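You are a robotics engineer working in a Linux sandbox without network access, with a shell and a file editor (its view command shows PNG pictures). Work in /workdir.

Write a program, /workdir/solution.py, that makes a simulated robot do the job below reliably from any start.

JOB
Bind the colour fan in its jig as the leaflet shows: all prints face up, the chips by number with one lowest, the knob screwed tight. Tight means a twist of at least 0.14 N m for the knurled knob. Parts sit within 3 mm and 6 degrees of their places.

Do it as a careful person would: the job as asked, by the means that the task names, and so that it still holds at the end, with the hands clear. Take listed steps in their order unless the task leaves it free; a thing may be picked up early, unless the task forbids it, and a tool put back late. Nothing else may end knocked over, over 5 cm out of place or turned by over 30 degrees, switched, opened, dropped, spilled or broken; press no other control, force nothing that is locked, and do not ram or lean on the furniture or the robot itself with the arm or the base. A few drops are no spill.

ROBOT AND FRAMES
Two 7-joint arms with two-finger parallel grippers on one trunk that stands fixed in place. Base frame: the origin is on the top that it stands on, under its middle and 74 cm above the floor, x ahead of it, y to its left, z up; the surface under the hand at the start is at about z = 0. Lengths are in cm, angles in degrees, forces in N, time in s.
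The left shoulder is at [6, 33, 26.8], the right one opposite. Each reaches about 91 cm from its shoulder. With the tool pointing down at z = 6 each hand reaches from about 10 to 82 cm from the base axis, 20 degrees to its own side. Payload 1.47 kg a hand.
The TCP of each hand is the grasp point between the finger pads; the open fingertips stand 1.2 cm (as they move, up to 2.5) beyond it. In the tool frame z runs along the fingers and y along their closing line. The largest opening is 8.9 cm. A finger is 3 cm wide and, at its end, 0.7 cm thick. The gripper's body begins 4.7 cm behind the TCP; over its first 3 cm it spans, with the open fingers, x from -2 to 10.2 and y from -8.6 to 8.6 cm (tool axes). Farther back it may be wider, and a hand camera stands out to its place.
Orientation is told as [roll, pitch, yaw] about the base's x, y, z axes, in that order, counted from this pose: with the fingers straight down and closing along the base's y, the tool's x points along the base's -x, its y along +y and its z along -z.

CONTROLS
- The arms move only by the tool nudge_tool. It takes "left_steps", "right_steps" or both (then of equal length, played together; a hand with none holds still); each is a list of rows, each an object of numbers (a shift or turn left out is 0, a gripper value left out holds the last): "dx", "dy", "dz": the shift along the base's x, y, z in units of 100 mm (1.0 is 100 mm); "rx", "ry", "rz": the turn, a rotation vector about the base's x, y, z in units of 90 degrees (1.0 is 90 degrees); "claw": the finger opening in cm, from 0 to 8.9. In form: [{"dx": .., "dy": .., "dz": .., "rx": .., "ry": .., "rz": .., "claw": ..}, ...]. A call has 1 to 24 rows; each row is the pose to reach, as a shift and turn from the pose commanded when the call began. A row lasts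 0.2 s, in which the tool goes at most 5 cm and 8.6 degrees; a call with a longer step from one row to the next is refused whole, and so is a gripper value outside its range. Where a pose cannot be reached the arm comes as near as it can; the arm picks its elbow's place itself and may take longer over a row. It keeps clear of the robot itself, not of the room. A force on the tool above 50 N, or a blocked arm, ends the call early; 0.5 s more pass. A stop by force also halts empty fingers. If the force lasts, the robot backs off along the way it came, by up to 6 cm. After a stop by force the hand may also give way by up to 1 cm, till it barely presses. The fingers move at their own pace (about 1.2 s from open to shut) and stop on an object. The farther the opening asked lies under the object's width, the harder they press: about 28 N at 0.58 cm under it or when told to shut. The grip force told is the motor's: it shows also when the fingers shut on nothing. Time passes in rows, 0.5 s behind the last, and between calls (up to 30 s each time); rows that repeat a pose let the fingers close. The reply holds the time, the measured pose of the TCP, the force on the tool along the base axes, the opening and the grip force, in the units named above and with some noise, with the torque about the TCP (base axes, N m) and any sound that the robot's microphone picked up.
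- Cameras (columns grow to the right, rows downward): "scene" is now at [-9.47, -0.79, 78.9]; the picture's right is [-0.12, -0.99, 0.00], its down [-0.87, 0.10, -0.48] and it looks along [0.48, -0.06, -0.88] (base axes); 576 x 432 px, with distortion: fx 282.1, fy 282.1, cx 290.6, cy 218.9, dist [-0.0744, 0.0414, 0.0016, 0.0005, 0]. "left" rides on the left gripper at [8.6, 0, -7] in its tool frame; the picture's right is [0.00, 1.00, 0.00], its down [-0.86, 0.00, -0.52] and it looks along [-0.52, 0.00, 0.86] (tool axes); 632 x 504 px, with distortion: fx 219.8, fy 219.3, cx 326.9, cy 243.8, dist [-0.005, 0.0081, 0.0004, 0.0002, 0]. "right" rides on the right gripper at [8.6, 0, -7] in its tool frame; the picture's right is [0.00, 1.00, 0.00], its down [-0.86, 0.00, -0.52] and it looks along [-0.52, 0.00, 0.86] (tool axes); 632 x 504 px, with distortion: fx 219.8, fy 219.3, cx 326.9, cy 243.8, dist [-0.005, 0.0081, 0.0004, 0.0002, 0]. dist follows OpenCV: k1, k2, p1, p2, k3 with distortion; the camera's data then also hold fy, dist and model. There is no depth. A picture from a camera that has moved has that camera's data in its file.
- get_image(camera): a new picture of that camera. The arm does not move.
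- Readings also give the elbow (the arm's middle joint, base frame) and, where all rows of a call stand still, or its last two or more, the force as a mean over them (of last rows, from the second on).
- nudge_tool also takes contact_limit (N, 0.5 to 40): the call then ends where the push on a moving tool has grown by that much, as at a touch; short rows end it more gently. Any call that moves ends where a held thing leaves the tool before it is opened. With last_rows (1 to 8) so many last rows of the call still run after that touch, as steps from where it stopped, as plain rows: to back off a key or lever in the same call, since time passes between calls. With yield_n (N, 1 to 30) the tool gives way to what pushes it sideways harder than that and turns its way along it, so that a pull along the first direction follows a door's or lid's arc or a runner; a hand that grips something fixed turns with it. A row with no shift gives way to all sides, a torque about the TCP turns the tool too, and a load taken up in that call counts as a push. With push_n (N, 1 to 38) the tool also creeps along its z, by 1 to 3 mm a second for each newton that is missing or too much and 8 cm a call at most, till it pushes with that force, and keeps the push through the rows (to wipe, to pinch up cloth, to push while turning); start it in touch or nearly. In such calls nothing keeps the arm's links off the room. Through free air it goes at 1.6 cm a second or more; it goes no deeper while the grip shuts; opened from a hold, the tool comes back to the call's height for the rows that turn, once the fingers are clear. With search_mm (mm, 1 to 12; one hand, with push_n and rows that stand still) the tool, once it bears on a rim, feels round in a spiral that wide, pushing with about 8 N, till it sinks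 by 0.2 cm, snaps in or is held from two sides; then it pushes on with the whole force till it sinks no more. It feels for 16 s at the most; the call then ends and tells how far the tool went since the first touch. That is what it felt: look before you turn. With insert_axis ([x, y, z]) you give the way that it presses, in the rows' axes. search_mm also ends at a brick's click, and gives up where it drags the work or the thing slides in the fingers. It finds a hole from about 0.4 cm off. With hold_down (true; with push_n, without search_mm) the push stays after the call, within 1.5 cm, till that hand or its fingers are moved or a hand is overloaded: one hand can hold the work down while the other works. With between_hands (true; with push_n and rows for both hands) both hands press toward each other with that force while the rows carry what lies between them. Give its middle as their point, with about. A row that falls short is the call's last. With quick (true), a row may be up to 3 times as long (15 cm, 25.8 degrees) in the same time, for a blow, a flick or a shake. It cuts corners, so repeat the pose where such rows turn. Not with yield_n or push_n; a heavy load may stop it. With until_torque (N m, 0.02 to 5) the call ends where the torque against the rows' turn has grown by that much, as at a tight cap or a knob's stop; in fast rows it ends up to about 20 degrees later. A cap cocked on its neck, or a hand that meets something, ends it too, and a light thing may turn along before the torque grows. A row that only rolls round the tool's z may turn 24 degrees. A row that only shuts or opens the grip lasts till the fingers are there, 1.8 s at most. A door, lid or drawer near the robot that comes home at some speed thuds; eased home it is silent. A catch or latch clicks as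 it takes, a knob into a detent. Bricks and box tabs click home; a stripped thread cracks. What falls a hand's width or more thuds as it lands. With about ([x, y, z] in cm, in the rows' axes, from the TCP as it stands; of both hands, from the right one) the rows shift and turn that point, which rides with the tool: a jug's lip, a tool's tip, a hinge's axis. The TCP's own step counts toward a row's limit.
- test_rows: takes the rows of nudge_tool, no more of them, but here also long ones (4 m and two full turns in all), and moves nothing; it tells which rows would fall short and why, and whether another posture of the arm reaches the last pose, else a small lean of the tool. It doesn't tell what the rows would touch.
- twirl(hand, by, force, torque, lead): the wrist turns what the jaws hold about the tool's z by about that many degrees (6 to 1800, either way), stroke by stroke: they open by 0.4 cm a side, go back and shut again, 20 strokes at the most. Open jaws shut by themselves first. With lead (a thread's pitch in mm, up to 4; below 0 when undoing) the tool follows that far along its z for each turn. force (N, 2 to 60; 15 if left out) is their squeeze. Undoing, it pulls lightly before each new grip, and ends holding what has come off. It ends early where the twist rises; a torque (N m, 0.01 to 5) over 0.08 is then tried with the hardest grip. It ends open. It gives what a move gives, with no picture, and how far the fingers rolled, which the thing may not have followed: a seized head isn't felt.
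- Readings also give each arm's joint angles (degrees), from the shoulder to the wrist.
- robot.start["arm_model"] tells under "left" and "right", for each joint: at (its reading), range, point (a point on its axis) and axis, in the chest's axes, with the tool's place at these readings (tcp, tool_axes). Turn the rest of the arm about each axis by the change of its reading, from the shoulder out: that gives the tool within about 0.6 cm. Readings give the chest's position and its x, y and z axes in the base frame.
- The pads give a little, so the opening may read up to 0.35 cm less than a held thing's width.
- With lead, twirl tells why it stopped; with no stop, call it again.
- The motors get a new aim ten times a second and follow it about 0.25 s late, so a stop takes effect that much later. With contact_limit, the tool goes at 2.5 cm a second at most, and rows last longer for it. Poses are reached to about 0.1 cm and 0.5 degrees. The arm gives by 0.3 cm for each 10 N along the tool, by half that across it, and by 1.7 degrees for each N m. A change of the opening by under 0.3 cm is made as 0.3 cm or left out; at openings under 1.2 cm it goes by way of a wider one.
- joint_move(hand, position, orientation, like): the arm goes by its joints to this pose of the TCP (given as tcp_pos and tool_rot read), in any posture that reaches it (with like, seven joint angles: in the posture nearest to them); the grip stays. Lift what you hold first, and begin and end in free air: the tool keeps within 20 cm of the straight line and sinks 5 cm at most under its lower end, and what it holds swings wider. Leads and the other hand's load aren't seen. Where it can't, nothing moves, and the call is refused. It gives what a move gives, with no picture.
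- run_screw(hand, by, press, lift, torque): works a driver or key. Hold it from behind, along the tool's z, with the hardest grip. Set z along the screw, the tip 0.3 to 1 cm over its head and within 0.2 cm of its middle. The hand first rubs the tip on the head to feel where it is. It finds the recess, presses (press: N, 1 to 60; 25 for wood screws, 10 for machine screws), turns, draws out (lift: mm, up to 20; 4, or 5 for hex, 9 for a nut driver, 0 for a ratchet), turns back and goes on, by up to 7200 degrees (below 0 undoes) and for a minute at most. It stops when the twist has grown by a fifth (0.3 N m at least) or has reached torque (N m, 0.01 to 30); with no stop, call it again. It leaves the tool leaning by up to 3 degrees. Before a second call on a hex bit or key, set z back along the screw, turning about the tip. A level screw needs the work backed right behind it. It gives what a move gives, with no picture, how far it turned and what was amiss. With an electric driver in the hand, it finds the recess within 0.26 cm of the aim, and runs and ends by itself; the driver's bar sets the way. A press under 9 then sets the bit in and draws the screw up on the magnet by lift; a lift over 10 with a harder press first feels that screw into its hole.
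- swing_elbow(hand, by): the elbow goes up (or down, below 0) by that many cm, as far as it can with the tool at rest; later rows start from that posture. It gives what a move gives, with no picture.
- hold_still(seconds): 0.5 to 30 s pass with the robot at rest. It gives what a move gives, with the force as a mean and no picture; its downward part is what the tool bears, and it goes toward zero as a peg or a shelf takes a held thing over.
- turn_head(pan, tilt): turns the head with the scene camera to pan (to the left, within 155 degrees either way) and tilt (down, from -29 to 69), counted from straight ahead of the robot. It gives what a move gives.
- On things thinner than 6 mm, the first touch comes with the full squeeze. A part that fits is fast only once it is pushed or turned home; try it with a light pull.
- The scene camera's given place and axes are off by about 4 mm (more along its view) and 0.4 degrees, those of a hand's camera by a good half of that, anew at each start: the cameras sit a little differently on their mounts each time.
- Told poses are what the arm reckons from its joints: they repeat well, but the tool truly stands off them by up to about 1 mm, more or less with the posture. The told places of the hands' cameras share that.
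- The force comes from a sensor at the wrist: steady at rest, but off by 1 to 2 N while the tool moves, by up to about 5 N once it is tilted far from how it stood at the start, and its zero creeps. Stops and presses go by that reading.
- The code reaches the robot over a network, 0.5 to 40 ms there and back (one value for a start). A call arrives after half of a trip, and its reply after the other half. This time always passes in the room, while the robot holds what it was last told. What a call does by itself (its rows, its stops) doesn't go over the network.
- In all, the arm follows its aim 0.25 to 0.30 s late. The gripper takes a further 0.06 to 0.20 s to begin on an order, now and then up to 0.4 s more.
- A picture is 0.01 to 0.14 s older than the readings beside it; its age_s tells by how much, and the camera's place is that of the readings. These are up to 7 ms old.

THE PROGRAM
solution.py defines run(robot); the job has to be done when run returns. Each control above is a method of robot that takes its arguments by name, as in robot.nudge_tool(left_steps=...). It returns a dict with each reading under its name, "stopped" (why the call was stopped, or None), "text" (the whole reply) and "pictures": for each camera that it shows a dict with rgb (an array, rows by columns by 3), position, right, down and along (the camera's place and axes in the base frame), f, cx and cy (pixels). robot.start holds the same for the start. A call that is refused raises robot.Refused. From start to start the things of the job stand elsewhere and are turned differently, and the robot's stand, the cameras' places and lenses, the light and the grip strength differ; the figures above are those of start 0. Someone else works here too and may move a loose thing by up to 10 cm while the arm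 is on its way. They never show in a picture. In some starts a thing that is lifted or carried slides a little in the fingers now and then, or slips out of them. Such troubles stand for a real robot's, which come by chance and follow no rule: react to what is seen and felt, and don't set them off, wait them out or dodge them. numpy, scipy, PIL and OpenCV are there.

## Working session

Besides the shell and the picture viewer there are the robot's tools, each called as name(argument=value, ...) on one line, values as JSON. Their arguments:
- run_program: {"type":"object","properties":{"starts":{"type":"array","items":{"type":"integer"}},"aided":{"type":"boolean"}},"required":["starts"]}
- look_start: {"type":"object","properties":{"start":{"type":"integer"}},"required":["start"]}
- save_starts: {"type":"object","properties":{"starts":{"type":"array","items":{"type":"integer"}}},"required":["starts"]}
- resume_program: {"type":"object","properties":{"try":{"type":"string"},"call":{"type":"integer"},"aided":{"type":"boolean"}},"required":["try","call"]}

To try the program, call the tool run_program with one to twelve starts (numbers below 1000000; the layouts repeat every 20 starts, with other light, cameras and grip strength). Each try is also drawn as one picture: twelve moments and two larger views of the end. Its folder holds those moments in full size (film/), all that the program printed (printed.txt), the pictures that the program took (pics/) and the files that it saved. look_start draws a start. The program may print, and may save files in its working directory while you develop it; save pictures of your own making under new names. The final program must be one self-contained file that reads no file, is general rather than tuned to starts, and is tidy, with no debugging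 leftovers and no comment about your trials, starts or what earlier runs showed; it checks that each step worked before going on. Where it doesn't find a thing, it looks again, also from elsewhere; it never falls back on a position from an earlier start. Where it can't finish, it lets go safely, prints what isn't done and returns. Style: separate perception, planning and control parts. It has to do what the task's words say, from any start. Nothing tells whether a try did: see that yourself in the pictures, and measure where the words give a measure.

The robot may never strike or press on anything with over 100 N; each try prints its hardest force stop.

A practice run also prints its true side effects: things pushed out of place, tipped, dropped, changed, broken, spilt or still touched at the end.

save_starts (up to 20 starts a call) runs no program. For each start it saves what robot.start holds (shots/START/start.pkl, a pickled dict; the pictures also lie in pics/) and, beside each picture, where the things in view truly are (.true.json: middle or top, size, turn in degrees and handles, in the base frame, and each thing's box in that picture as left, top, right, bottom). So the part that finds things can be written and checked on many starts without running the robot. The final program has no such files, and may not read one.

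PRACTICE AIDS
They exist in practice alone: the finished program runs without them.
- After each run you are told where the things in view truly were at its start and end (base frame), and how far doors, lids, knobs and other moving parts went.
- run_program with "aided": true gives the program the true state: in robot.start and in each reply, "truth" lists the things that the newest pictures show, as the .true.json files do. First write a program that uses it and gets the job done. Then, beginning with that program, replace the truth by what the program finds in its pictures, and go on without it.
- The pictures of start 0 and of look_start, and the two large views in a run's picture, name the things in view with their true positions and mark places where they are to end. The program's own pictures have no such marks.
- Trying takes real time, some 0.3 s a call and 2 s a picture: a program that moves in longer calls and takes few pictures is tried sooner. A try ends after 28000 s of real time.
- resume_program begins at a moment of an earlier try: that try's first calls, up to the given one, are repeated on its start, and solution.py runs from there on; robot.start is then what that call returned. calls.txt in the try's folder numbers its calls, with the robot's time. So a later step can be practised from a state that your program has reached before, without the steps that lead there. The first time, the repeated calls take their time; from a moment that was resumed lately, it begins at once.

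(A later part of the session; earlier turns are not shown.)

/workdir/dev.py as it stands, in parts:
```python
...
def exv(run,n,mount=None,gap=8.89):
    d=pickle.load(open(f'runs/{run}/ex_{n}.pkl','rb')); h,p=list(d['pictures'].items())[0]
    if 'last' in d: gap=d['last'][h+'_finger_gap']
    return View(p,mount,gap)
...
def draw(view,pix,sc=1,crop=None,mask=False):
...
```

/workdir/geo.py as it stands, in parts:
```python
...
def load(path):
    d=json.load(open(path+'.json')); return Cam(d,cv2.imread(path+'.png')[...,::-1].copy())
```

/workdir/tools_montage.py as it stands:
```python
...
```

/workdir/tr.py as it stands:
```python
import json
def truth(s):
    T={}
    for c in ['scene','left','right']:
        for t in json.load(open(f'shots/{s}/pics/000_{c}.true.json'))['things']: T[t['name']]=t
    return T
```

```bash
cd /workdir && cat src/20_view.py dev.py kin.py
```

```text
# =============================================================================
# Perception: pictures, and fitting of known outlines to them
# =============================================================================

class View:
    """One picture with its camera. `mount` corrects the told pose of the camera."""

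    def __init__(self, picture, mount=None, opening=None):
        self.rgb = np.ascontiguousarray(picture["rgb"])
        self.pixels = self.rgb.astype(np.float32)
        u, _, vt = np.linalg.svd(np.array([picture[k] for k in ("right", "down", "along")]).T)
        self.told = frame(picture["position"], u @ vt)
        self.pose = self.told if mount is None else self.told @ mount
        self.focal = np.array([picture["f"], picture.get("fy", picture["f"])])
        self.centre = np.array([picture["cx"], picture["cy"]])
        self.lens = np.array(picture.get("dist", np.zeros(5)), float)
        self.free = np.ones(self.rgb.shape[:2], np.uint8)
        if opening is not None:
            self.tool = self.told @ inverse(CAMERA_ON_TOOL)
            for corners in gripper_hulls(opening):
                self.cover(apply(self.tool, corners), 5 if mount is not None else 9)

    @property
    def eye(self):
        return self.pose[:3, 3]

    def project(self, points, pose=None):
        pose = self.pose if pose is None else pose
        local = (np.asarray(points, float) - pose[:3, 3]) @ pose[:3, :3]
        depth = np.maximum(local[..., 2], 0.2)
        x, y = np.clip(local[..., 0] / depth, -3, 3), np.clip(local[..., 1] / depth, -3, 3)
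        k1, k2, p1, p2, k3 = self.lens
        r2 = np.minimum(x * x + y * y, 4.0)
        gain = 1 + r2 * (k1 + r2 * (k2 + r2 * k3))
        bent = np.stack([x * gain + 2 * p1 * x * y + p2 * (r2 + 2 * x * x),
                         y * gain + 2 * p2 * x * y + p1 * (r2 + 2 * y * y)], -1)
        return bent * self.focal + self.centre

    def ray(self, pixel):
        matrix = np.array([[self.focal[0], 0, self.centre[0]], [0, self.focal[1], self.centre[1]], [0, 0, 1]])
        x, y = cv2.undistortPoints(np.array(pixel, float).reshape(1, 1, 2), matrix, self.lens).ravel()
        return unit(self.pose[:3, :3] @ [x, y, 1.0])

    def on_plane(self, pixel, height):
        ray = self.ray(pixel)
        return self.eye + ray * (height - self.eye[2]) / min(ray[2], -0.05)

    def cover(self, corners, margin=2):
        """Marks what the convex body with these corners hides."""
        hull = cv2.convexHull(self.project(corners).round().astype(np.int32))
        cv2.fillConvexPoly(self.free, hull, 0)
        cv2.polylines(self.free, [hull], True, 0, 2 * margin)

    def shows(self, pixels, border=3):
        rows, cols = self.free.shape
        u, v = np.moveaxis(np.round(pixels).astype(int), -1, 0)
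        inside = (u >= border) & (u < cols - border) & (v >= border) & (v < rows - border)
        return inside & (self.free[np.clip(v, 0, rows - 1), np.clip(u, 0, cols - 1)] > 0)

    def sample(self, pixels, image=None):
        image = self.pixels if image is None else image
        grid = np.asarray(pixels, np.float32)
        flat = grid.reshape(-1, grid.shape[-2], 2) if grid.ndim > 2 else grid[None]
        values = cv2.remap(image, flat, None, cv2.INTER_LINEAR, borderMode=cv2.BORDER_REPLICATE)
        return values.reshape(grid.shape[:-1] + image.shape[2:])

    def colours(self, points):
        """The colours at those of the points that the picture shows."""
        pixels = self.project(points).reshape(-1, 2)
        return self.sample(pixels)[self.shows(pixels)]

    def flatten(self, pose, xs, ys):
        """The plane z = 0 of a pose as a picture (rows along x), and where it is seen."""
        x, y = np.meshgrid(xs, ys, indexing="ij")
        pixels = self.project(apply(pose, np.stack([x, y, 0 * x], -1)))
        return self.sample(pixels), self.shows(pixels)


def gripper_hulls(opening):
    """Convex bodies (tool frame) that cover the gripper in its own camera."""
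    half, tip = opening / 2, fingertip_depth(opening)
    hulls = [box((-4, 3.75), (-4.6, 4.6), (-6.4, -5.0))]
    for side in (-1, 1):
        knuckle = box((-1.5, 1.5), (side * (half + 0.2), side * (half + 2.6)), (tip - 5.4, tip - 3.3))
        pad = box((-1.5, 1.5), (side * half, side * (half + 0.7)), (tip - 3.7, tip))
        root = box((-1.5, 2.0), (side * 1.5, side * 7.5), (-7.5, -6.0))
        hulls += [pad, np.vstack([box((-1.5, 1.5), (side * (half + 0.7),), (tip,)), knuckle]),
                  np.vstack([knuckle, root])]
    return hulls


class Outline:
    """Edge points of a part's top faces, with their tangents and the walls beneath them."""

    def __init__(self, points, tangents, walls):
        self.points, self.tangents, self.walls = points, tangents, walls

    def __add__(self, other):
        return Outline(*(np.concatenate([getattr(self, k), getattr(other, k)])
                         for k in ("points", "tangents", "walls")))

    def where(self, keep):
        return Outline(self.points[keep], self.tangents[keep], self.walls[keep])

    @staticmethod
    def line(a, b, z, wall, count):
        a, b = np.array([*a, z], float), np.array([*b, z], float)
        share = (np.arange(count)[:, None] + 1.0) / (count + 1.0)
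        return Outline(a + share * (b - a), np.tile(unit(b - a), (count, 1)), np.full(count, float(wall)))

    @staticmethod
    def rectangle(x0, x1, y0, y1, z, wall, counts):
        corners = [(x0, y0), (x1, y0), (x1, y1), (x0, y1), (x0, y0)]
        sides = [Outline.line(corners[k], corners[k + 1], z, wall, counts[k % 2]) for k in range(4)]
        return sum(sides[1:], sides[0])

    @staticmethod
    def arc(x, y, z, radius, wall, count, start=0.0, end=360.0):
        """Counterclockwise for a rim, clockwise for a hole."""
        angles = np.radians(start + (end - start) * (np.arange(count) + 0.5) / count)
        cos, sin = np.cos(angles), np.sin(angles)
        return Outline(np.stack([x + radius * cos, y + radius * sin, z + 0 * cos], -1),
                       np.sign(end - start) * np.stack([-sin, cos, 0 * cos], -1), np.full(count, float(wall)))

    def seen(self, view, pose, camera=None):
        """Pixels, normals and uncertainty. An edge whose wall shows is a double, so a poor, edge."""
        points, tangents = apply(pose, self.points), self.tangents @ pose[:3, :3].T
        pixels, ahead, foot = view.project(
            [points, points + 0.02 * tangents, points - self.walls[:, None] * pose[:3, 2]], camera)
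        normals = unit(ahead - pixels)[:, ::-1] * (-1, 1)
        wall = np.maximum(np.sum((foot - pixels) * normals, -1), 0)
        return pixels, normals, np.hypot(0.4, 0.5 * np.minimum(wall, 3.0))


def nearest_edges(view, pixels, normals, reach, image=None):
    """For each pixel the way along its normal to the clearest edge close by, and its strength."""
    steps = np.arange(-reach - 1.5, reach + 1.6, 0.5)
    across = normals[:, ::-1] * (-1, 1)
    grid = pixels[:, None] + steps[:, None] * normals[:, None]
    profile = sum(view.sample(grid + k * across[:, None], image) for k in (-1.2, 0, 1.2)) / 3
    profile = profile.reshape(len(pixels), len(steps), -1)
    slope = np.linalg.norm(profile[:, 4:] + profile[:, 3:-1] - profile[:, 1:-3] - profile[:, :-4], axis=-1) / 3
    left, middle, right, ways = slope[:, :-2], slope[:, 1:-1], slope[:, 2:], steps[3:-3]
    merit = np.where((middle >= left) & (middle >= right), middle, 0) * np.exp(-0.5 * (ways / (0.7 * reach)) ** 2)
    pick = np.arange(len(pixels)), merit.argmax(1)
    bend = np.maximum(2 * middle[pick] - left[pick] - right[pick], 1e-6)
    way = ways[pick[1]] + np.clip(0.25 * (right[pick] - left[pick]) / bend, -0.25, 0.25)
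    return way, np.where(merit[pick] > 0, middle[pick], 0)


def fit_edges(views, predict, spread, reaches=(6, 4, 2.5, 2), start=None):
    """Finds the values (near zero, by `spread`) at which predict(values, view) lies on edges.

    Returns them with the share of the visible outline that lies on an edge.
    """
    spread = np.asarray(spread, float)
    values = np.zeros(len(spread)) if start is None else np.array(start, float)
    free = np.flatnonzero(spread > 0)
    for reach in reaches:
        misses, strengths, sigmas, slopes = [], [], [], []
        for view in views:
            pixels, normals, sigma = predict(values, view)
            keep = view.shows(pixels)
            if not keep.any():
                continue
            miss, strength = nearest_edges(view, pixels[keep], normals[keep], reach)
            moved = [predict(values + 1e-3 * np.eye(len(values))[k], view)[0] for k in free]
            slopes.append(np.sum((np.array(moved) - pixels) * normals, -1).T[keep] / 1e-3)
            misses.append(miss)
            strengths.append(strength)
            sigmas.append(sigma[keep])
        if sum(map(len, misses)) < 8:
            return values, 0.0
        miss, strength, sigma, slope = map(np.concatenate, (misses, strengths, sigmas, slopes))
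        clear = strength ** 2 / (strength ** 2 + EDGE_STRENGTH ** 2)
        step = np.zeros(len(free))
        for tolerance in np.geomspace(reach, max(0.2 * reach, 0.5), 6):
            weight = clear / sigma ** 2 / (1 + ((miss - slope @ step) / tolerance) ** 2) ** 2
            step = np.linalg.solve((slope.T * weight) @ slope + np.diag(spread[free] ** -2.0),
                                   (slope.T * weight) @ miss - values[free] / spread[free] ** 2)
        values[free] += step
    on_edge = (np.abs(miss - slope @ step) < 0.6 + sigma) & (strength > 0.6 * EDGE_STRENGTH)
    return values, float(on_edge.mean())


def fit_pose(views, outline, pose, spread, reaches=(6, 4, 2.5, 2)):
    """Refines a pose; `spread` tells how far it may shift and turn along its own axes."""
    values, quality = fit_edges(views, lambda v, view: outline.seen(view, pose @ offset(v)), spread, reaches)
    return pose @ offset(values), quality


def search_outline(view, outline, height, headings, count, around=None, radius=40.0, scale=5.0):
    """Level poses at which the outline agrees best with the directions of the picture's edges."""
    centre = view.on_plane(view.centre - (0, 30), height)[:2] if around is None else np.asarray(around)[:2]
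    extent = np.abs(outline.points[:, :2]).max() * 1.3 + 1
    span = np.arange(-radius - extent, radius + extent, 1 / scale)
    flat, seen = view.flatten(level(*centre, height), span, span)
    flat = cv2.GaussianBlur(flat, (0, 0), 0.7)
    gx, gy = (cv2.Sobel(flat, cv2.CV_32F, *order) / 8 for order in ((0, 1), (1, 0)))
    cos, sin = (gx * gx - gy * gy).sum(-1), 2 * (gx * gy).sum(-1)
    gain = cv2.erode(seen.astype(np.uint8), None) / (np.hypot(cos, sin) + (1.5 * EDGE_STRENGTH) ** 2)
    size = (cv2.getOptimalDFTSize(len(span)),) * 2
    spectra = [fft.rfft2(cv2.GaussianBlur(part * gain, (0, 0), 0.7).astype(np.float32), size) for part in (cos, sin)]
    best, best_heading = np.full(seen.shape, -1.0), np.zeros(seen.shape)
    for angle in headings:
        cells = tuple(np.round(-outline.points @ spin(z=angle)[:2].T * scale).astype(int).T)
        tangents = outline.tangents @ spin(z=angle)[:2].T
        doubled = 2 * np.arctan2(-tangents[:, 0], tangents[:, 1])
        total = 0
        for spectrum, weights in zip(spectra, (np.cos(doubled), np.sin(doubled))):
            kernel = np.zeros(size, np.float32)
            np.add.at(kernel, cells, weights / len(weights))
            total = total + spectrum * fft.rfft2(kernel)
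        score = fft.irfft2(total, size)[:len(span), :len(span)]
        best_heading[score > best] = angle
        best = np.maximum(best, score)
    best[np.hypot(span[:, None], span) > radius] = -1
    peaks = np.argwhere((best == cv2.dilate(best, np.ones((7, 7)))) & (best > 0.1))
    peaks = sorted(map(tuple, peaks), key=lambda p: -best[p])[:count]
    return [(level(centre[0] + span[i], centre[1] + span[j], height, best_heading[i, j]), best[i, j])
            for i, j in peaks]


import glob,pickle,json,sys,time
exec(''.join(open(f).read() for f in sorted(glob.glob('/workdir/src/*.py'))))
from tools_montage import montage
from tr import truth
def exv(run,n,mount=None,gap=8.89):
    d=pickle.load(open(f'runs/{run}/ex_{n}.pkl','rb')); h,p=list(d['pictures'].items())[0]
    if 'last' in d: gap=d['last'][h+'_finger_gap']
    return View(p,mount,gap)
def stv(s,h):
    d=pickle.load(open(f'shots/{s}/start.pkl','rb')); return View(d['pictures'][h],None,None if h=='scene' else 8.89)
def draw(view,pix,sc=1,crop=None,mask=False):
    im=view.rgb[...,::-1].copy()
    if mask: im[view.free==0,2]=200
    o=np.zeros(2)
    if crop is not None:
        c=np.vstack(pix).mean(0).round().astype(int); o=np.maximum(c-crop,0); im=im[o[1]:o[1]+2*crop[1],o[0]:o[0]+2*crop[0]]
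    im=cv2.resize(im,None,fx=sc,fy=sc,interpolation=cv2.INTER_CUBIC)
    for k,P in enumerate(pix):
        for p in P:
            q=((p-o+0.5)*sc-0.5).round().astype(int)
            if 0<=q[0]<im.shape[1] and 0<=q[1]<im.shape[0]: cv2.circle(im,tuple(map(int,q)),1 if sc>1.5 else 0,[(0,255,0),(255,0,255),(0,255,255),(255,255,0)][k%4],-1)
    return im
def grid(view,pose,x0,x1,y0,y1,ppc,step=0.5,gamma=1):
    xs=np.arange(x1,x0,-1/ppc);ys=np.arange(y1,y0,-1/ppc)
    im=view.flatten(pose,xs,ys)[0][...,::-1]; im=(255*(im/255)**gamma).astype(np.uint8).copy()
    for x in np.arange(np.ceil(x0/step)*step,x1,step):
        r=int(round((x1-x)*ppc)); cv2.line(im,(0,r),(10,r),(0,255,0),1); cv2.putText(im,f'{x:g}',(12,r+4),0,0.35,(0,255,0),1)
    for y in np.arange(np.ceil(y0/step)*step,y1,step):
        r=int(round((y1-y)*ppc)); cv2.line(im,(r,0),(r,10),(0,255,0),1); cv2.putText(im,f'{y:g}',(r-10,22),0,0.35,(0,255,0),1)
    return im
import numpy as np,pickle
from scipy.spatial.transform import Rotation as Rot
from scipy.optimize import minimize, least_squares
R0=np.diag([-1.,1.,-1.])
def rpy(r): return Rot.from_euler('xyz',r,degrees=True).as_matrix()@R0
class Arm:
    def __init__(s,m):
        s.at=np.array(m['at']); s.pt=np.array(m['point'])+[0,0,26.8]; s.ax=np.array(m['axis']); s.ax/=np.linalg.norm(s.ax,axis=1)[:,None]
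        s.tcp=np.array(m['tcp'])+[0,0,26.8]; s.R=np.array(m['tool_axes']).T; s.rng=np.array(m['range'])
    def fk(s,q):
        R=np.eye(3);t=np.zeros(3);P=[];A=[]
        for i in range(7):
            P.append(R@s.pt[i]+t);A.append(R@s.ax[i])
            Ri=Rot.from_rotvec(s.ax[i]*np.radians(q[i]-s.at[i])).as_matrix()
            t=t+R@(s.pt[i]-Ri@s.pt[i]); R=R@Ri
        return R@s.tcp+t,R@s.R,np.array(P),np.array(A)
    def err(s,q,p,R):
        a,b,_,_=s.fk(q); return np.r_[a-p,Rot.from_matrix(b@R.T).as_rotvec()*30]
    def reach_y(s,q):
        _,_,P,A=s.fk(q)
        def cap(p,a,L,r): return p[1]+max(0,L*a[1])+r*np.sqrt(1-a[1]**2)
        return max(cap(P[3],A[3],14.3,4.2),cap(P[1],A[1],14.3,4.5),P[6][1]+6)
    def jac(s,q,w=1.0):
        p,R,P,A=s.fk(q); return np.r_[np.cross(A,p-P).T,A.T*w],p,R
    def follow(s,q,p1,R1,n=20):
        q=np.array(q,float); p0,Ra,_,_=s.fk(q); rv=Rot.from_matrix(R1@Ra.T).as_rotvec(); out=[]
        for k in range(1,n+1):
            p=p0+(p1-p0)*k/n; R=Rot.from_rotvec(rv*k/n).as_matrix()@Ra
            for _ in range(2):
                J,a,b=s.jac(q); e=np.r_[p-a,Rot.from_matrix(R@b.T).as_rotvec()]
                q=q+np.degrees(np.linalg.pinv(J)@e)
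            out.append(q)
        return np.array(out)
```

```bash
cd /workdir && cat explib.py t1.py t3.py tr.py tools_montage.py; cat solution.py | head -150
```

```text
import numpy as np, pickle
from scipy.spatial.transform import Rotation as Rot
R0=np.diag([-1.,1.,-1.])
def rpy(r): return Rot.from_euler('xyz',r,degrees=True).as_matrix()@R0
class Ex:
    def __init__(s,robot):
        s.r=robot; s.last=robot.start; s.n=0; s.f=open('log.txt','w')
        s.cmd={h:s.pose(h) for h in ('left','right')}
    def log(s,*a): print(*a,file=s.f,flush=True)
    def pose(s,h): return np.array(s.last[h+'_tcp_pos']),rpy(s.last[h+'_tool_rot'])
    def go(s,h,p,rot,claw=None,step=3.5,hold=0,**kw):
        p=np.array(p,float); R=rpy(rot)
        for _ in range(4):
            p0,Ra=s.cmd[h]
            d=p-p0; rv=Rot.from_matrix(R@Ra.T).as_rotvec(degrees=True)
            n=max(1,int(np.ceil(max(np.linalg.norm(d)/step,np.linalg.norm(rv)/8))))
            m=min(n+hold,24); rows=[]
            for k in range(1,m+1):
                f=min(1,k/n)
                row=dict(dx=d[0]*f/10,dy=d[1]*f/10,dz=d[2]*f/10,rx=rv[0]*f/90,ry=rv[1]*f/90,rz=rv[2]*f/90)
                if claw is not None: row['claw']=claw
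                rows.append({a:float(b) for a,b in row.items()})
            s.last=s.r.nudge_tool(**{h+'_steps':rows},**kw)
            s.cmd[h]=(p0+d*f,Rot.from_rotvec(rv*f,degrees=True).as_matrix()@Ra)
            if s.last['stopped'] or np.linalg.norm(s.cmd[h][0]-s.pose(h)[0])>0.5 or Rot.from_matrix(s.cmd[h][1]@s.pose(h)[1].T).magnitude()>0.03:
                s.cmd[h]=s.pose(h); s.log('SHORT',s.last['text'].split('chest axes')[-1][40:]); break
            if m>=n: break
        s.log('go',h,p.round(2),np.round(rot,1),'err',(s.pose(h)[0]-p).round(2),s.last[h+'_tool_rot'],'F',s.last[h+'_force'],'gap',s.last[h+'_finger_gap'],s.last[h+'_finger_force'],'q',s.last[h+'_joint angles'],s.last[h+'_elbow'],s.last['clock'])
        return s.last
    def pic(s,c,name):
        r=s.r.get_image(camera=c)
        d={k:v for k,v in r.items()}; d['last']={k:v for k,v in s.last.items() if k!='pictures'}
        pickle.dump(d,open(f'ex_{name}.pkl','wb'))
        return r
from dev import *
# mount from start readings
for s in (0,5,11):
    d=pickle.load(open(f'shots/{s}/start.pkl','rb'))
    for h in ('left','right'):
        T=frame(d[h+'_tcp_pos'],Rotation.from_euler('xyz',d[h+'_tool_rot'],degrees=True).as_matrix()@TOOL_DOWN)
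        M=inverse(T)@stv(s,h).told; print(M[:3,3].round(3),turn_between(CAMERA_ON_TOOL,M).round(2))
V=[exv('004_start0',f'j{i}') for i in range(6)]+[exv('003_start0',f'jig{i}') for i in range(4)]+[exv('006_start0',f'right_jig{i}') for i in range(4)]
J=level(30.9,-5.95,0,0)
def model(v):
    a=v[9:]
    return (Outline.rectangle(-7.5-a[0],7.5+a[0],-5.5-a[1],5.5+a[1],0.6+a[2],0.6,(30,22))
      +Outline.line((-3+0,-1.1-a[3]),(5.2,-1.1-a[3]),1.7+a[4],1.1,16)+Outline.line((5.2,1.1+a[3]),(-3,1.1+a[3]),1.7+a[4],1.1,16)
      +Outline.line((5.2+a[5],-1.1),(5.2+a[5],1.1),1.7+a[4],1.1,6))
pred=lambda v,view: model(v).seen(view,J@level(v[6],v[7],0,v[8]),view.told@offset(v[:6]))
v,q=fit_edges(V,pred,[.3]*3+[.4]*3+[1,1,5]+[.5]*6,(8,6,4,3,2,2,2))
print(v.round(3),q)
pickle.dump((offset(v[:6]),J@level(v[6],v[7],0,v[8])),open('m0.pkl','wb'))
montage([draw(V[i],[pred(v,V[i])[0]],1,mask=True) for i in (0,4,11)]+[draw(exv('006_start18','left_teal'),[],mask=True)],2,'v/a.png')
from dev import *
def chip_outline():
    o=(Outline.line((-4.1,-1.8),(5.1,-1.8),0,.24,22)+Outline.line((5.1,1.8),(-4.1,1.8),0,.24,22)+Outline.line((5.5,-1.4),(5.5,1.4),0,.24,8)
     +Outline.arc(-4.1,0.4,0,1.4,.24,6,90,180)+Outline.arc(-4.1,-0.4,0,1.4,.24,6,180,270)+Outline.arc(-4,0,0,.45,0,12,360,0))
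    return o
LAB=Outline.rectangle(2.05,5.15,-1.55,1.55,0,0,(8,8))
names='red orange yellow green teal blue purple pink brown grey silver white'.split()
acc={n:[] for n in names}; dims=[]
M0=pickle.load(open('m0.pkl','rb'))[0]
for f in glob.glob('runs/00[3-6]*/ex_*.pkl'):
    run=f.split('/')[1]; s=int(run.split('start')[1]); n=f.split('ex_')[1][:-4]
    if n=='s0': continue
    v=exv(run,n); T=truth(s)
    for nm in names:
        t=T[nm+' chip']; P=level(*t['centre'][:2],2.24,t['yaw']+90)
        c=apply(P,[3.6,0,0]); d=np.linalg.norm(c-v.eye)
        if d>24 or (v.eye[2]-2.2)/d<0.75 or not v.shows(v.project(apply(P,LAB.points))).all(): continue
        P,q=fit_pose([v],chip_outline()+LAB,P,[.4,.4,.3,0,0,1],(8,5,3,2))
        if q<0.75: continue
        im,_=v.flatten(P,np.arange(5.0,2.97,-0.03),np.arange(1.35,-1.36,-0.03)); g=im.mean(-1); g=(g-g.min())/(np.percentile(g,90)-g.min())
        acc[nm].append((d,g))
ims=[];B=[]
for nm in names:
    L=sorted(acc[nm],key=lambda a:a[0])[:6]; g=np.mean([a[1] for a in L],0); print(nm,len(acc[nm]),end='; ')
    ims.append(np.repeat((np.clip(g,0,1)*255).astype(np.uint8)[...,None],3,-1))
    sub=g[3:63,15:75].reshape(12,5,12,5).mean((1,3)); B.append(sub)
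print()
for blk in (B[:6],B[6:]):
    for r in range(12): print(' '.join(''.join('#' if x<0.36 else '+' if x<0.7 else '.' for x in b[r]) for b in blk))
    print()
montage(ims,12,'v/a.png',1.5)
import json
def truth(s):
    T={}
    for c in ['scene','left','right']:
        for t in json.load(open(f'shots/{s}/pics/000_{c}.true.json'))['things']: T[t['name']]=t
    return T
import sys,cv2,numpy as np
def montage(imgs,cols,out,scale=1):
    imgs=[cv2.resize(i,None,fx=scale,fy=scale,interpolation=cv2.INTER_AREA if scale<1 else cv2.INTER_CUBIC) for i in imgs]
    h=max(i.shape[0] for i in imgs);w=max(i.shape[1] for i in imgs)
    rows=(len(imgs)+cols-1)//cols
    M=np.zeros((rows*h,cols*w,3),np.uint8)
    for k,i in enumerate(imgs):
        M[k//cols*h:k//cols*h+i.shape[0],k%cols*w:k%cols*w+i.shape[1]]=i
    cv2.imwrite(out,M)
import numpy as np, pickle
from scipy.spatial.transform import Rotation as Rot
R0=np.diag([-1.,1.,-1.])
def rpy(r): return Rot.from_euler('xyz',r,degrees=True).as_matrix()@R0
class Ex:
    def __init__(s,robot):
        s.r=robot; s.last=robot.start; s.n=0; s.f=open('log.txt','w')
        s.cmd={h:s.pose(h) for h in ('left','right')}
    def log(s,*a): print(*a,file=s.f,flush=True)
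    def pose(s,h): return np.array(s.last[h+'_tcp_pos']),rpy(s.last[h+'_tool_rot'])
    def go(s,h,p,rot,claw=None,step=3.5,hold=0,**kw):
        p=np.array(p,float); R=rpy(rot)
        for _ in range(4):
            p0,Ra=s.cmd[h]
            d=p-p0; rv=Rot.from_matrix(R@Ra.T).as_rotvec(degrees=True)
            n=max(1,int(np.ceil(max(np.linalg.norm(d)/step,np.linalg.norm(rv)/8))))
            m=min(n+hold,24); rows=[]
            for k in range(1,m+1):
                f=min(1,k/n)
                row=dict(dx=d[0]*f/10,dy=d[1]*f/10,dz=d[2]*f/10,rx=rv[0]*f/90,ry=rv[1]*f/90,rz=rv[2]*f/90)
                if claw is not None: row['claw']=claw
                rows.append({a:float(b) for a,b in row.items()})
            s.last=s.r.nudge_tool(**{h+'_steps':rows},**kw)
            s.cmd[h]=(p0+d*f,Rot.from_rotvec(rv*f,degrees=True).as_matrix()@Ra)
            if s.last['stopped'] or np.linalg.norm(s.cmd[h][0]-s.pose(h)[0])>0.5 or Rot.from_matrix(s.cmd[h][1]@s.pose(h)[1].T).magnitude()>0.03:
                s.cmd[h]=s.pose(h); s.log('SHORT',s.last['text'].split('chest axes')[-1][40:]); break
            if m>=n: break
        s.log('go',h,p.round(2),np.round(rot,1),'err',(s.pose(h)[0]-p).round(2),s.last[h+'_tool_rot'],'F',s.last[h+'_force'],'gap',s.last[h+'_finger_gap'],s.last[h+'_finger_force'],'q',s.last[h+'_joint angles'],s.last[h+'_elbow'],s.last['clock'])
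        return s.last
    def pic(s,c,name):
        r=s.r.get_image(camera=c)
        d={k:v for k,v in r.items()}; d['last']={k:v for k,v in s.last.items() if k!='pictures'}
        pickle.dump(d,open(f'ex_{name}.pkl','wb'))
        return r
def run(robot):
    e=Ex(robot)
    T={t['name']:t for t in robot.start['truth']}
    for h in ('left','right'):
        p=e.pose(h)[0]; q7=e.last[h+'_joint angles'][6]
        sg=(1 if h=='left' else -1)*(1 if q7<0 else -1)
        e.go(h,p,[0,0,sg*90]); e.go(h,p,[0,0,180])
        e.go(h,[32,26 if h=='left' else -26,18],[0,0,180])
    jig=(np.array(T['brown chip']['centre'])+T['green chip']['centre']+np.array(T['pink chip']['centre'])+T['grey chip']['centre'])/4
    for h,names in (('left',['teal chip','back cover','brown chip']),('right',['blue chip','grey chip','title cover','binding post'])):
        park=e.cmd[h][0]
        e.pic(h,h+'_park')
        for n in names:
            c=T[n]['centre']; yaw=T[n]['yaw']+270 if n!='binding post' else 180
            e.go(h,[c[0]-1,c[1],11],[0,0,yaw],claw=5.5,hold=3); e.pic(h,h+'_'+n.split()[0])
            if n in('teal chip','blue chip'):
                e.go(h,[c[0]-1,c[1],5.2],[0,0,yaw]); e.pic(h,h+'_low_'+n.split()[0]); e.go(h,[c[0]-1,c[1],11],[0,0,yaw])
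        for k,(dx,z,yaw) in enumerate([(-3,16,180),(-6,10,180),(-4,11,130),(-4,11,230)]):
            e.go(h,[jig[0]+dx,jig[1],z],[0,0,yaw],claw=8.9,hold=3); e.pic(h,f'{h}_jig{k}')
        e.go(h,park,[0,0,180])
```

View /workdir/start0/pics/000_scene.png

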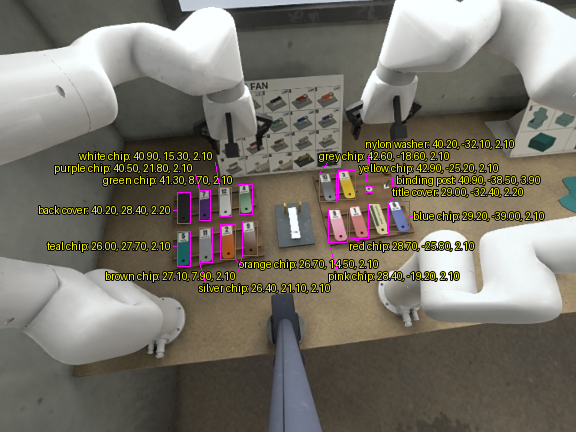

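```bash
cd /workdir && ls runs/006_start18 runs/006_start18/film | head -70; python3 - <<'E'
from dev import *
ims=[draw(exv('006_start18',n),[],mask=False) for n in ('left_park','right_park','left_jig0','right_binding')]
montage(ims,2,'v/a.png')
E
```

```text
runs/006_start18:
calls.txt
ex_left_back.pkl
ex_left_brown.pkl
ex_left_jig0.pkl
ex_left_jig1.pkl
ex_left_jig2.pkl
ex_left_jig3.pkl
ex_left_low_teal.pkl
ex_left_park.pkl
ex_left_teal.pkl
ex_right_binding.pkl
ex_right_blue.pkl
ex_right_grey.pkl
ex_right_jig0.pkl
ex_right_jig1.pkl
ex_right_jig2.pkl
ex_right_jig3.pkl
ex_right_low_blue.pkl
ex_right_park.pkl
ex_right_title.pkl
film
film.png
log.txt
pics
printed.txt
solution.py

runs/006_start18/film:
00_0s.png
01_6s.png
02_11s.png
03_17s.png
04_24s.png
05_29s.png
06_37s.png
07_43s.png
08_49s.png
09_54s.png
10_62s.png
11_65s.png
```

View /workdir/v/a.png

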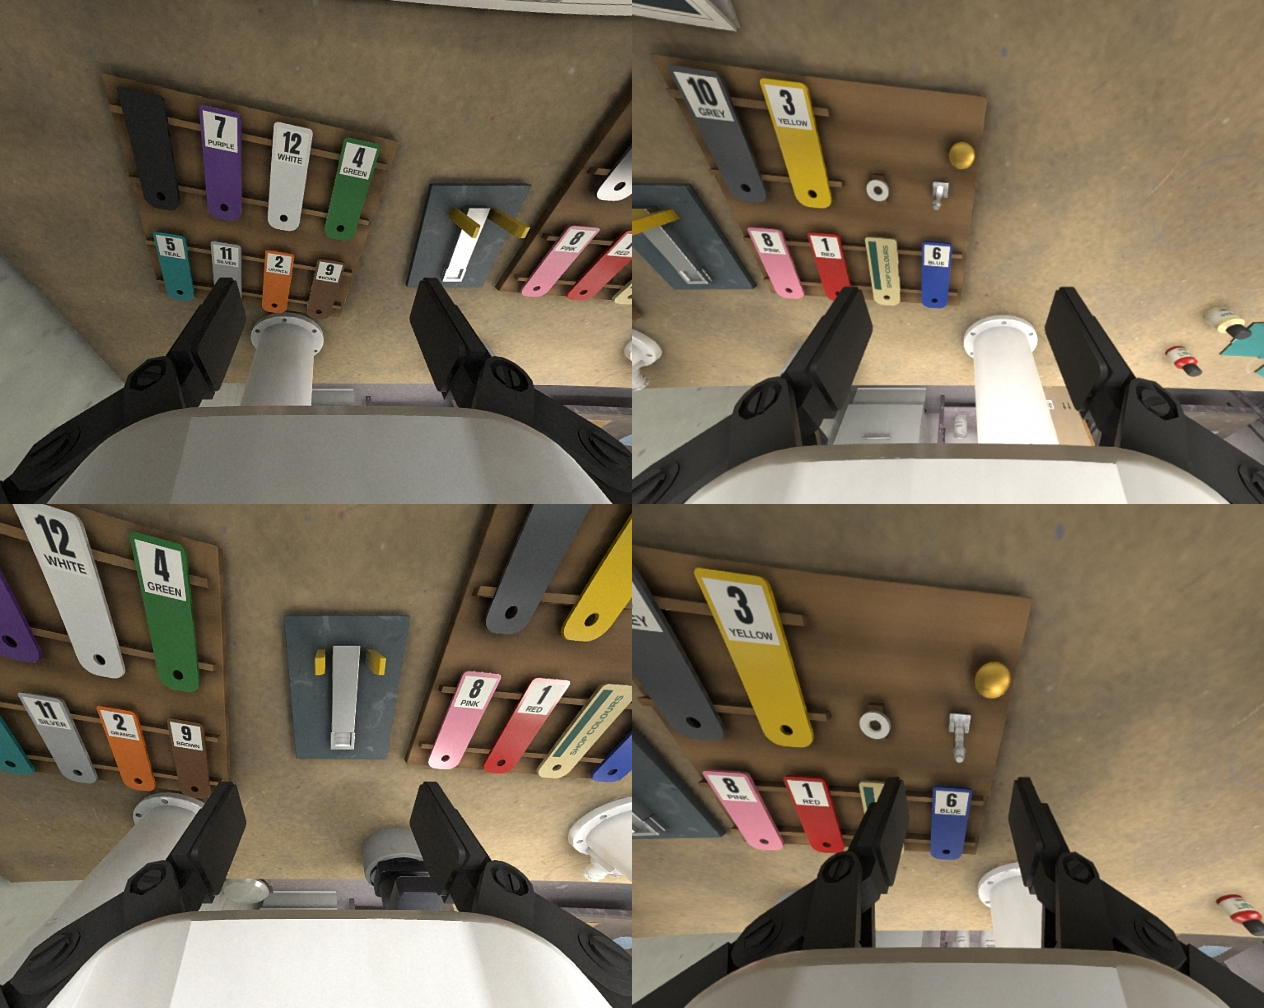

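```bash
cd /workdir && python3 - <<'E'
import pickle,numpy as np
for s in range(20):
    d=pickle.load(open(f'shots/{s}/start.pkl','rb'))
    print(s,np.round(d['left_tcp_pos']).astype(int),np.round(d['left_tool_rot']).astype(int),np.round(d['left_joint angles']).astype(int),np.round(d['right_tcp_pos']).astype(int),np.round(d['right_joint angles']).astype(int))
d=pickle.load(open(f'shots/0/start.pkl','rb'))
print(d.keys())
print(d['arm_model']['left'])
print(d['arm_model']['right']['range'])
E
cat runs/006_start18/log.txt | cut -c1-260 | head -24
```

```text
0 [39  7 29] [0 0 0] [  40  -12   -1  118    0   73 -141] [ 38 -26  31] [  73  -45  -42  130  -29   87 -139]
1 [39 24 31] [0 0 0] [  53  -31  -30  128  -15   79 -150] [46 -4 24] [  20    4   16  109   -1   66 -143]
2 [38 10 33] [0 0 0] [  43  -16   -6  118   -2   79 -142] [ 44 -25  31] [  90  -44  -56  119  -35   89 -136]
3 [34 20 35] [0 0 0] [  62  -38  -25  127  -15   89 -138] [ 37 -13  30] [  59  -23  -21  126   -8   76 -139]
4 [43 16 27] [0 0 0] [  39  -14  -14  124   -4   70 -153] [ 39 -24  32] [  75  -40  -43  125  -26   87 -139]
5 [43 16 25] [0 0 0] [  39  -13  -14  127   -3   66 -153] [ 44 -14  24] [  84  -16  -53  125  -14   66 -142]
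6 [36 17 34] [0 0 0] [  62  -31  -24  123  -12   85 -138] [ 37 -13  30] [  63  -23  -25  126  -10   76 -138]
7 [40 23 34] [0 0 0] [  36  -25  -16  122   -7   82 -157] [ 38 -11  31] [  49  -19  -12  121   -4   77 -142]
8 [41 21 27] [0 0 0] [  38  -21  -16  130   -6   70 -156] [ 43 -17  29] [  82  -26  -50  121  -20   77 -140]
9 [44 15 25] [0 0 0] [  39  -10  -13  125   -3   65 -152] [ 44 -23  32] [  96  -44  -57  116  -36   91 -133]
10 [43 18 30] [0 0 0] [  39  -17  -15  121   -4   75 -154] [ 45 -12  25] [  32   -6   -3  120    0   66 -151]
11 [47 31 27] [0 0 0] [  75  -29  -60  122  -26   75 -155] [ 37 -13  33] [  61  -24  -23  121   -9   82 -138]
12 [39  7 29] [0 0 0] [  46  -12   -7  119   -1   72 -140] [ 45 -21  26] [  94  -36  -62  123  -32   78 -135]
13 [40 40 28] [0 0 0] [-39 -28  23 133  11  74 158] [53 -2 27] [  12   18   26   88   -8   75 -141]
14 [45 29 25] [0 0 0] [  52  -23  -41  130  -16   68 -161] [38 -8 33] [  42  -14   -4  114   -1   80 -141]
15 [35 17 33] [0 0 0] [  62  -31  -25  126  -12   83 -138] [ 42 -20  32] [  80  -32  -47  121  -23   83 -139]
16 [43 17 25] [0 0 0] [  39  -14  -14  128   -4   65 -154] [ 43 -17  25] [  83  -23  -52  126  -19   69 -140]
17 [41 21 26] [0 0 0] [  37  -22  -17  132   -6   70 -156] [ 41 -20  30] [  80  -33  -48  124  -24   81 -138]
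18 [40 50 33] [0 0 0] [-32 -19   4 119   1  80 152] [46  2 27] [  33   11    9   96   -2   73 -138]
19 [43 17 25] [0 0 0] [  39  -13  -14  128   -4   65 -153] [ 36 -15  34] [  60  -28  -22  123  -10   83 -139]
dict_keys(['stopped', 'text', 'clock', 'left_tcp_pos', 'left_tool_rot', 'left_force', 'left_wrist_torque', 'left_finger_gap', 'left_finger_force', 'left_joint angles', 'left_elbow', 'right_tcp_pos', 'right_tool_rot', 'right_force', 'right_wrist_torque', 'right_finger_gap', 'right_finger_force', 'right_joint angles', 'right_elbow', 'chest position', 'chest axes', 'head pan, tilt', 'pictures', 'arm_model'])
{'at': [39.93, -11.55, -1.02, 118.46, -0.11, 73.0, -141.04], 'range': [[-175.0, 175.0], [-116.0, 118.0], [-175.0, 175.0], [-3.0, 181.0], [-175.0, 175.0], [-95.0, 178.0], [-175.0, 175.0]], 'point': [[6.0, 33.0, 0.0], [6.0, 33.0, 0.0], [1.5, 36.77, 28.71], [5.5, 33.54, 29.76], [32.74, 11.52, 27.21], [32.74, 11.52, 27.21], [38.65, 6.72, 17.52]], 'axis': [[0.0, 0.0, -1.0], [0.6418, 0.7669, 0.0], [0.1536, -0.1285, -0.9797], [0.6284, 0.7779, -0.0036], [-0.7436, 0.602, 0.2909], [0.6288, 0.7776, -0.0017], [-0.0001, 0.0022, 1.0]], 'slides': [False, False, False, False, False, False, False], 'tcp': [38.65, 6.69, 2.54], 'tool_axes': [[-1.0, 0.0, -0.0001], [0.0, 1.0, -0.0022], [0.0001, -0.0022, -1.0]]}
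[[-175.0, 175.0], [-116.0, 118.0], [-175.0, 175.0], [-3.0, 181.0], [-175.0, 175.0], [-95.0, 178.0], [-175.0, 175.0]]
go left [40.26 49.88 33.25] [  0   0 -90] err [-0.01 -0.01 -0.04] [-0.1, 0.0, -90.2] F [0.2, 0.0, 0.1] gap 8.87 0.0 q [-18.9, -18.9, -6.0, 118.8, -2.1, 80.1, 65.6] [1.5, 32.0, 56.18] 3.0
go left [40.26 49.88 33.25] [  0   0 180] err [-0.01 -0.04  0.03] [-0.1, 0.0, 179.8] F [-0.2, 0.1, 0.0] gap 8.87 0.1 q [-6.1, -19.8, -16.6, 118.7, -5.7, 80.4, -20.9] [0.71, 33.91, 56.1] 6.0
go left [32. 26. 18.] [  0   0 180] err [-0.04 -0.03 -0.02] [-0.3, -0.1, 180.0] F [0.3, 0.2, -0.3] gap 8.87 0.0 q [6.3, -39.1, 8.6, 158.4, 5.9, 60.7, 10.0] [-8.39, 33.82, 52.77] 8.4
go right [46.21  2.16 27.35] [  0   0 -90] err [0.   0.02 0.05] [-0.1, 0.1, -90.2] F [0.1, 0.1, 0.0] gap 8.87 0.1 q [38.1, 11.2, 3.4, 95.6, -0.6, 73.3, -48.2] [14.32, -26.1, 54.49] 11.4
go right [46.21  2.16 27.35] [  0   0 180] err [ 0.01  0.01 -0.04] [-0.1, -0.1, 179.9] F [0.0, 0.0, 0.0] gap 8.87 0.1 q [43.0, 11.1, -2.1, 95.8, 0.6, 73.0, 40.9] [14.0, -25.8, 54.47] 14.4
go right [ 32. -26.  18.] [  0   0 180] err [-0.01 -0.02 -0.02] [-0.3, 0.0, -180.0] F [0.0, 0.0, 0.1] gap 8.87 0.2 q [31.1, -40.3, -15.5, 158.4, -11.1, 61.2, 24.5] [-6.2, -42.01, 52.41] 17.0
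go left [21.5 45.9 11. ] [  0.   0. 169.] err [-0.08  0.03 -0.03] [0.0, -0.1, 169.0] F [0.4, 0.2, -0.1] gap 5.47 0.0 q [-21.5, -55.2, -23.8, 176.4, -23.0, 58.5, -34.1] [-14.6, 27.21, 47.5] 19.6
go left [21.5 45.9  5.2] [  0.   0. 169.] err [-0.03 -0.03  0.07] [0.1, -0.1, 169.1] F [0.3, 0.0, 0.0] gap 5.47 0.0 q [-23.0, -39.6, -28.0, 180.8, -28.4, 39.1, -33.4] [-8.89, 29.4, 52.31] 20.6
go left [21.5 45.9 11. ] [  0.   0. 169.] err [-0.06 -0.03 -0.02] [-0.2, 0.0, 169.0] F [-0.1, -0.4, -0.1] gap 5.47 0.1 q [-21.6, -55.4, -23.7, 176.6, -23.0, 58.5, -34.1] [-14.71, 27.09, 47.41] 21.6
go left [35.5 43.1 11. ] [  0.   0. 169.] err [-0.01 -0.04  0.01] [0.0, 0.0, 169.0] F [0.2, 0.1, -0.1] gap 5.47 0.0 q [-1.5, -20.7, -18.3, 158.0, -9.6, 42.2, -22.6] [0.29, 34.51, 56.01] 23.8
go left [17.6 26.5 11. ] [  0.   0. 169.] err [ 0.   -0.01  0.02] [0.0, 0.0, 169.1] F [0.2, 0.0, -0.3] gap 5.47 0.1 q [76.3, -115.0, -53.0, 181.1, -52.5, 114.3, 66.3] [3.5, 61.09, 17.29] 26.7
go left [25.02 10.65 16.  ] [  0   0 180] err [-0.04  0.    0.03] [0.0, -0.1, 180.0] F [-0.2, 0.3, -0.2] gap 8.87 0.0 q [121.7, -69.6, -61.0, 151.6, -55.2, 84.8, 97.0] [23.91, 53.19, 39.41] 29.1
go left [22.02 10.65 10.  ] [  0   0 180] err [0.01 0.02 0.07] [0.0, -0.1, 180.0] F [0.0, 0.1, 0.0] gap 8.87 0.0 q [122.3, -68.8, -69.6, 159.5, -63.6, 77.0, 102.6] [24.4, 52.89, 39.12] 30.7
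go left [24.02 10.65 11.  ] [  0   0 130] err [-0.   -0.01 -0.03] [0.2, -0.1, 130.0] F [-0.2, 0.3, 0.0] gap 8.87 0.0 q [124.9, -76.6, -70.3, 156.1, -66.6, 85.4, 52.3] [26.09, 53.2, 35.3] 33.4
go left [24.02 10.65 11.  ] [  0   0 230] err [-0.01 -0.05  0.02] [0.0, 0.0, -130.1] F [-0.1, -0.3, -0.1] gap 8.87 0.1 q [117.8, -60.4, -67.2, 157.5, -58.0, 70.9, 145.7] [21.72, 52.4, 43.09] 37.2
go left [32. 26. 18.] [  0   0 180] err [0.01 0.01 0.06] [0.1, 0.0, 179.9] F [0.1, 0.1, -0.1] gap 8.87 0.1 q [93.8, -86.6, -56.0, 151.9, -57.8, 102.0, 70.2] [12.3, 61.69, 31.49] 39.3
go right [ 20.5 -22.8  11. ] [  0.   0. 175.] err [ 0.01 -0.01 -0.03] [-0.1, 0.0, 174.9] F [0.0, 0.0, 0.1] gap 5.47 0.0 q [37.4, -63.6, -3.4, 181.0, -3.4, 62.5, 42.5] [-12.8, -47.8, 44.51] 41.3
go right [ 20.5 -22.8   5.2] [  0.   0. 175.] err [0.   0.05 0.05] [-0.2, -0.2, 174.9] F [0.0, 0.1, 0.1] gap 5.47 0.1 q [75.0, -76.3, -69.0, 181.0, -69.0, 75.9, 81.1] [3.5, -61.31, 35.51] 42.6
go right [ 20.5 -22.8  11. ] [  0.   0. 175.] err [-0.03  0.01  0.  ] [-0.2, 0.2, 174.9] F [-0.3, 0.2, 0.1] gap 5.47 0.0 q [78.5, -85.3, -51.8, 176.7, -51.8, 87.1, 81.0] [4.32, -62.18, 32.39] 43.6
go right [36.5 -4.5 11. ] [  0.   0. 175.] err [0.05 0.01 0.02] [-0.1, 0.0, 175.0] F [0.1, -0.3, -0.1] gap 5.47 0.1 q [137.3, -50.5, -86.9, 133.0, -57.3, 66.1, 89.4] [25.99, -44.31, 45.69] 46.2
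go right [ 21.2 -16.3  11. ] [  0.   0. 175.] err [0.   0.01 0.  ] [-0.1, 0.0, 175.0] F [0.2, 0.1, 0.2] gap 5.47 0.0 q [99.2, -68.2, -56.9, 168.7, -53.8, 74.6, 94.5] [14.5, -58.1, 40.3] 48.6
go right [ 32.2 -23.9  11. ] [  0   0 180] err [-0.01  0.01 -0.04] [0.0, 0.0, 180.0] F [0.1, 0.0, 0.0] gap 5.47 0.0 q [88.6, -71.6, -68.4, 158.3, -63.4, 80.5, 68.3] [10.18, -60.31, 37.92] 50.6
go right [25.02 10.65 16.  ] [  0   0 180] err [-0.04  0.03  0.03] [0.0, 0.0, 180.0] F [0.0, -0.2, 0.0] gap 8.87 0.1 q [170.6, -43.7, -90.9, 118.4, -47.5, 69.3, 100.4] [26.89, -31.11, 47.89] 54.0
go right [22.02 10.65 10.  ] [  0   0 180] err [-0.01  0.05  0.07] [0.0, 0.0, -180.0] F [0.1, 0.2, 0.1] gap 8.87 0.0 q [175.5, -48.9, -96.4, 123.4, -56.1, 64.4, 108.6] [28.81, -29.61, 45.6] 55.6
```

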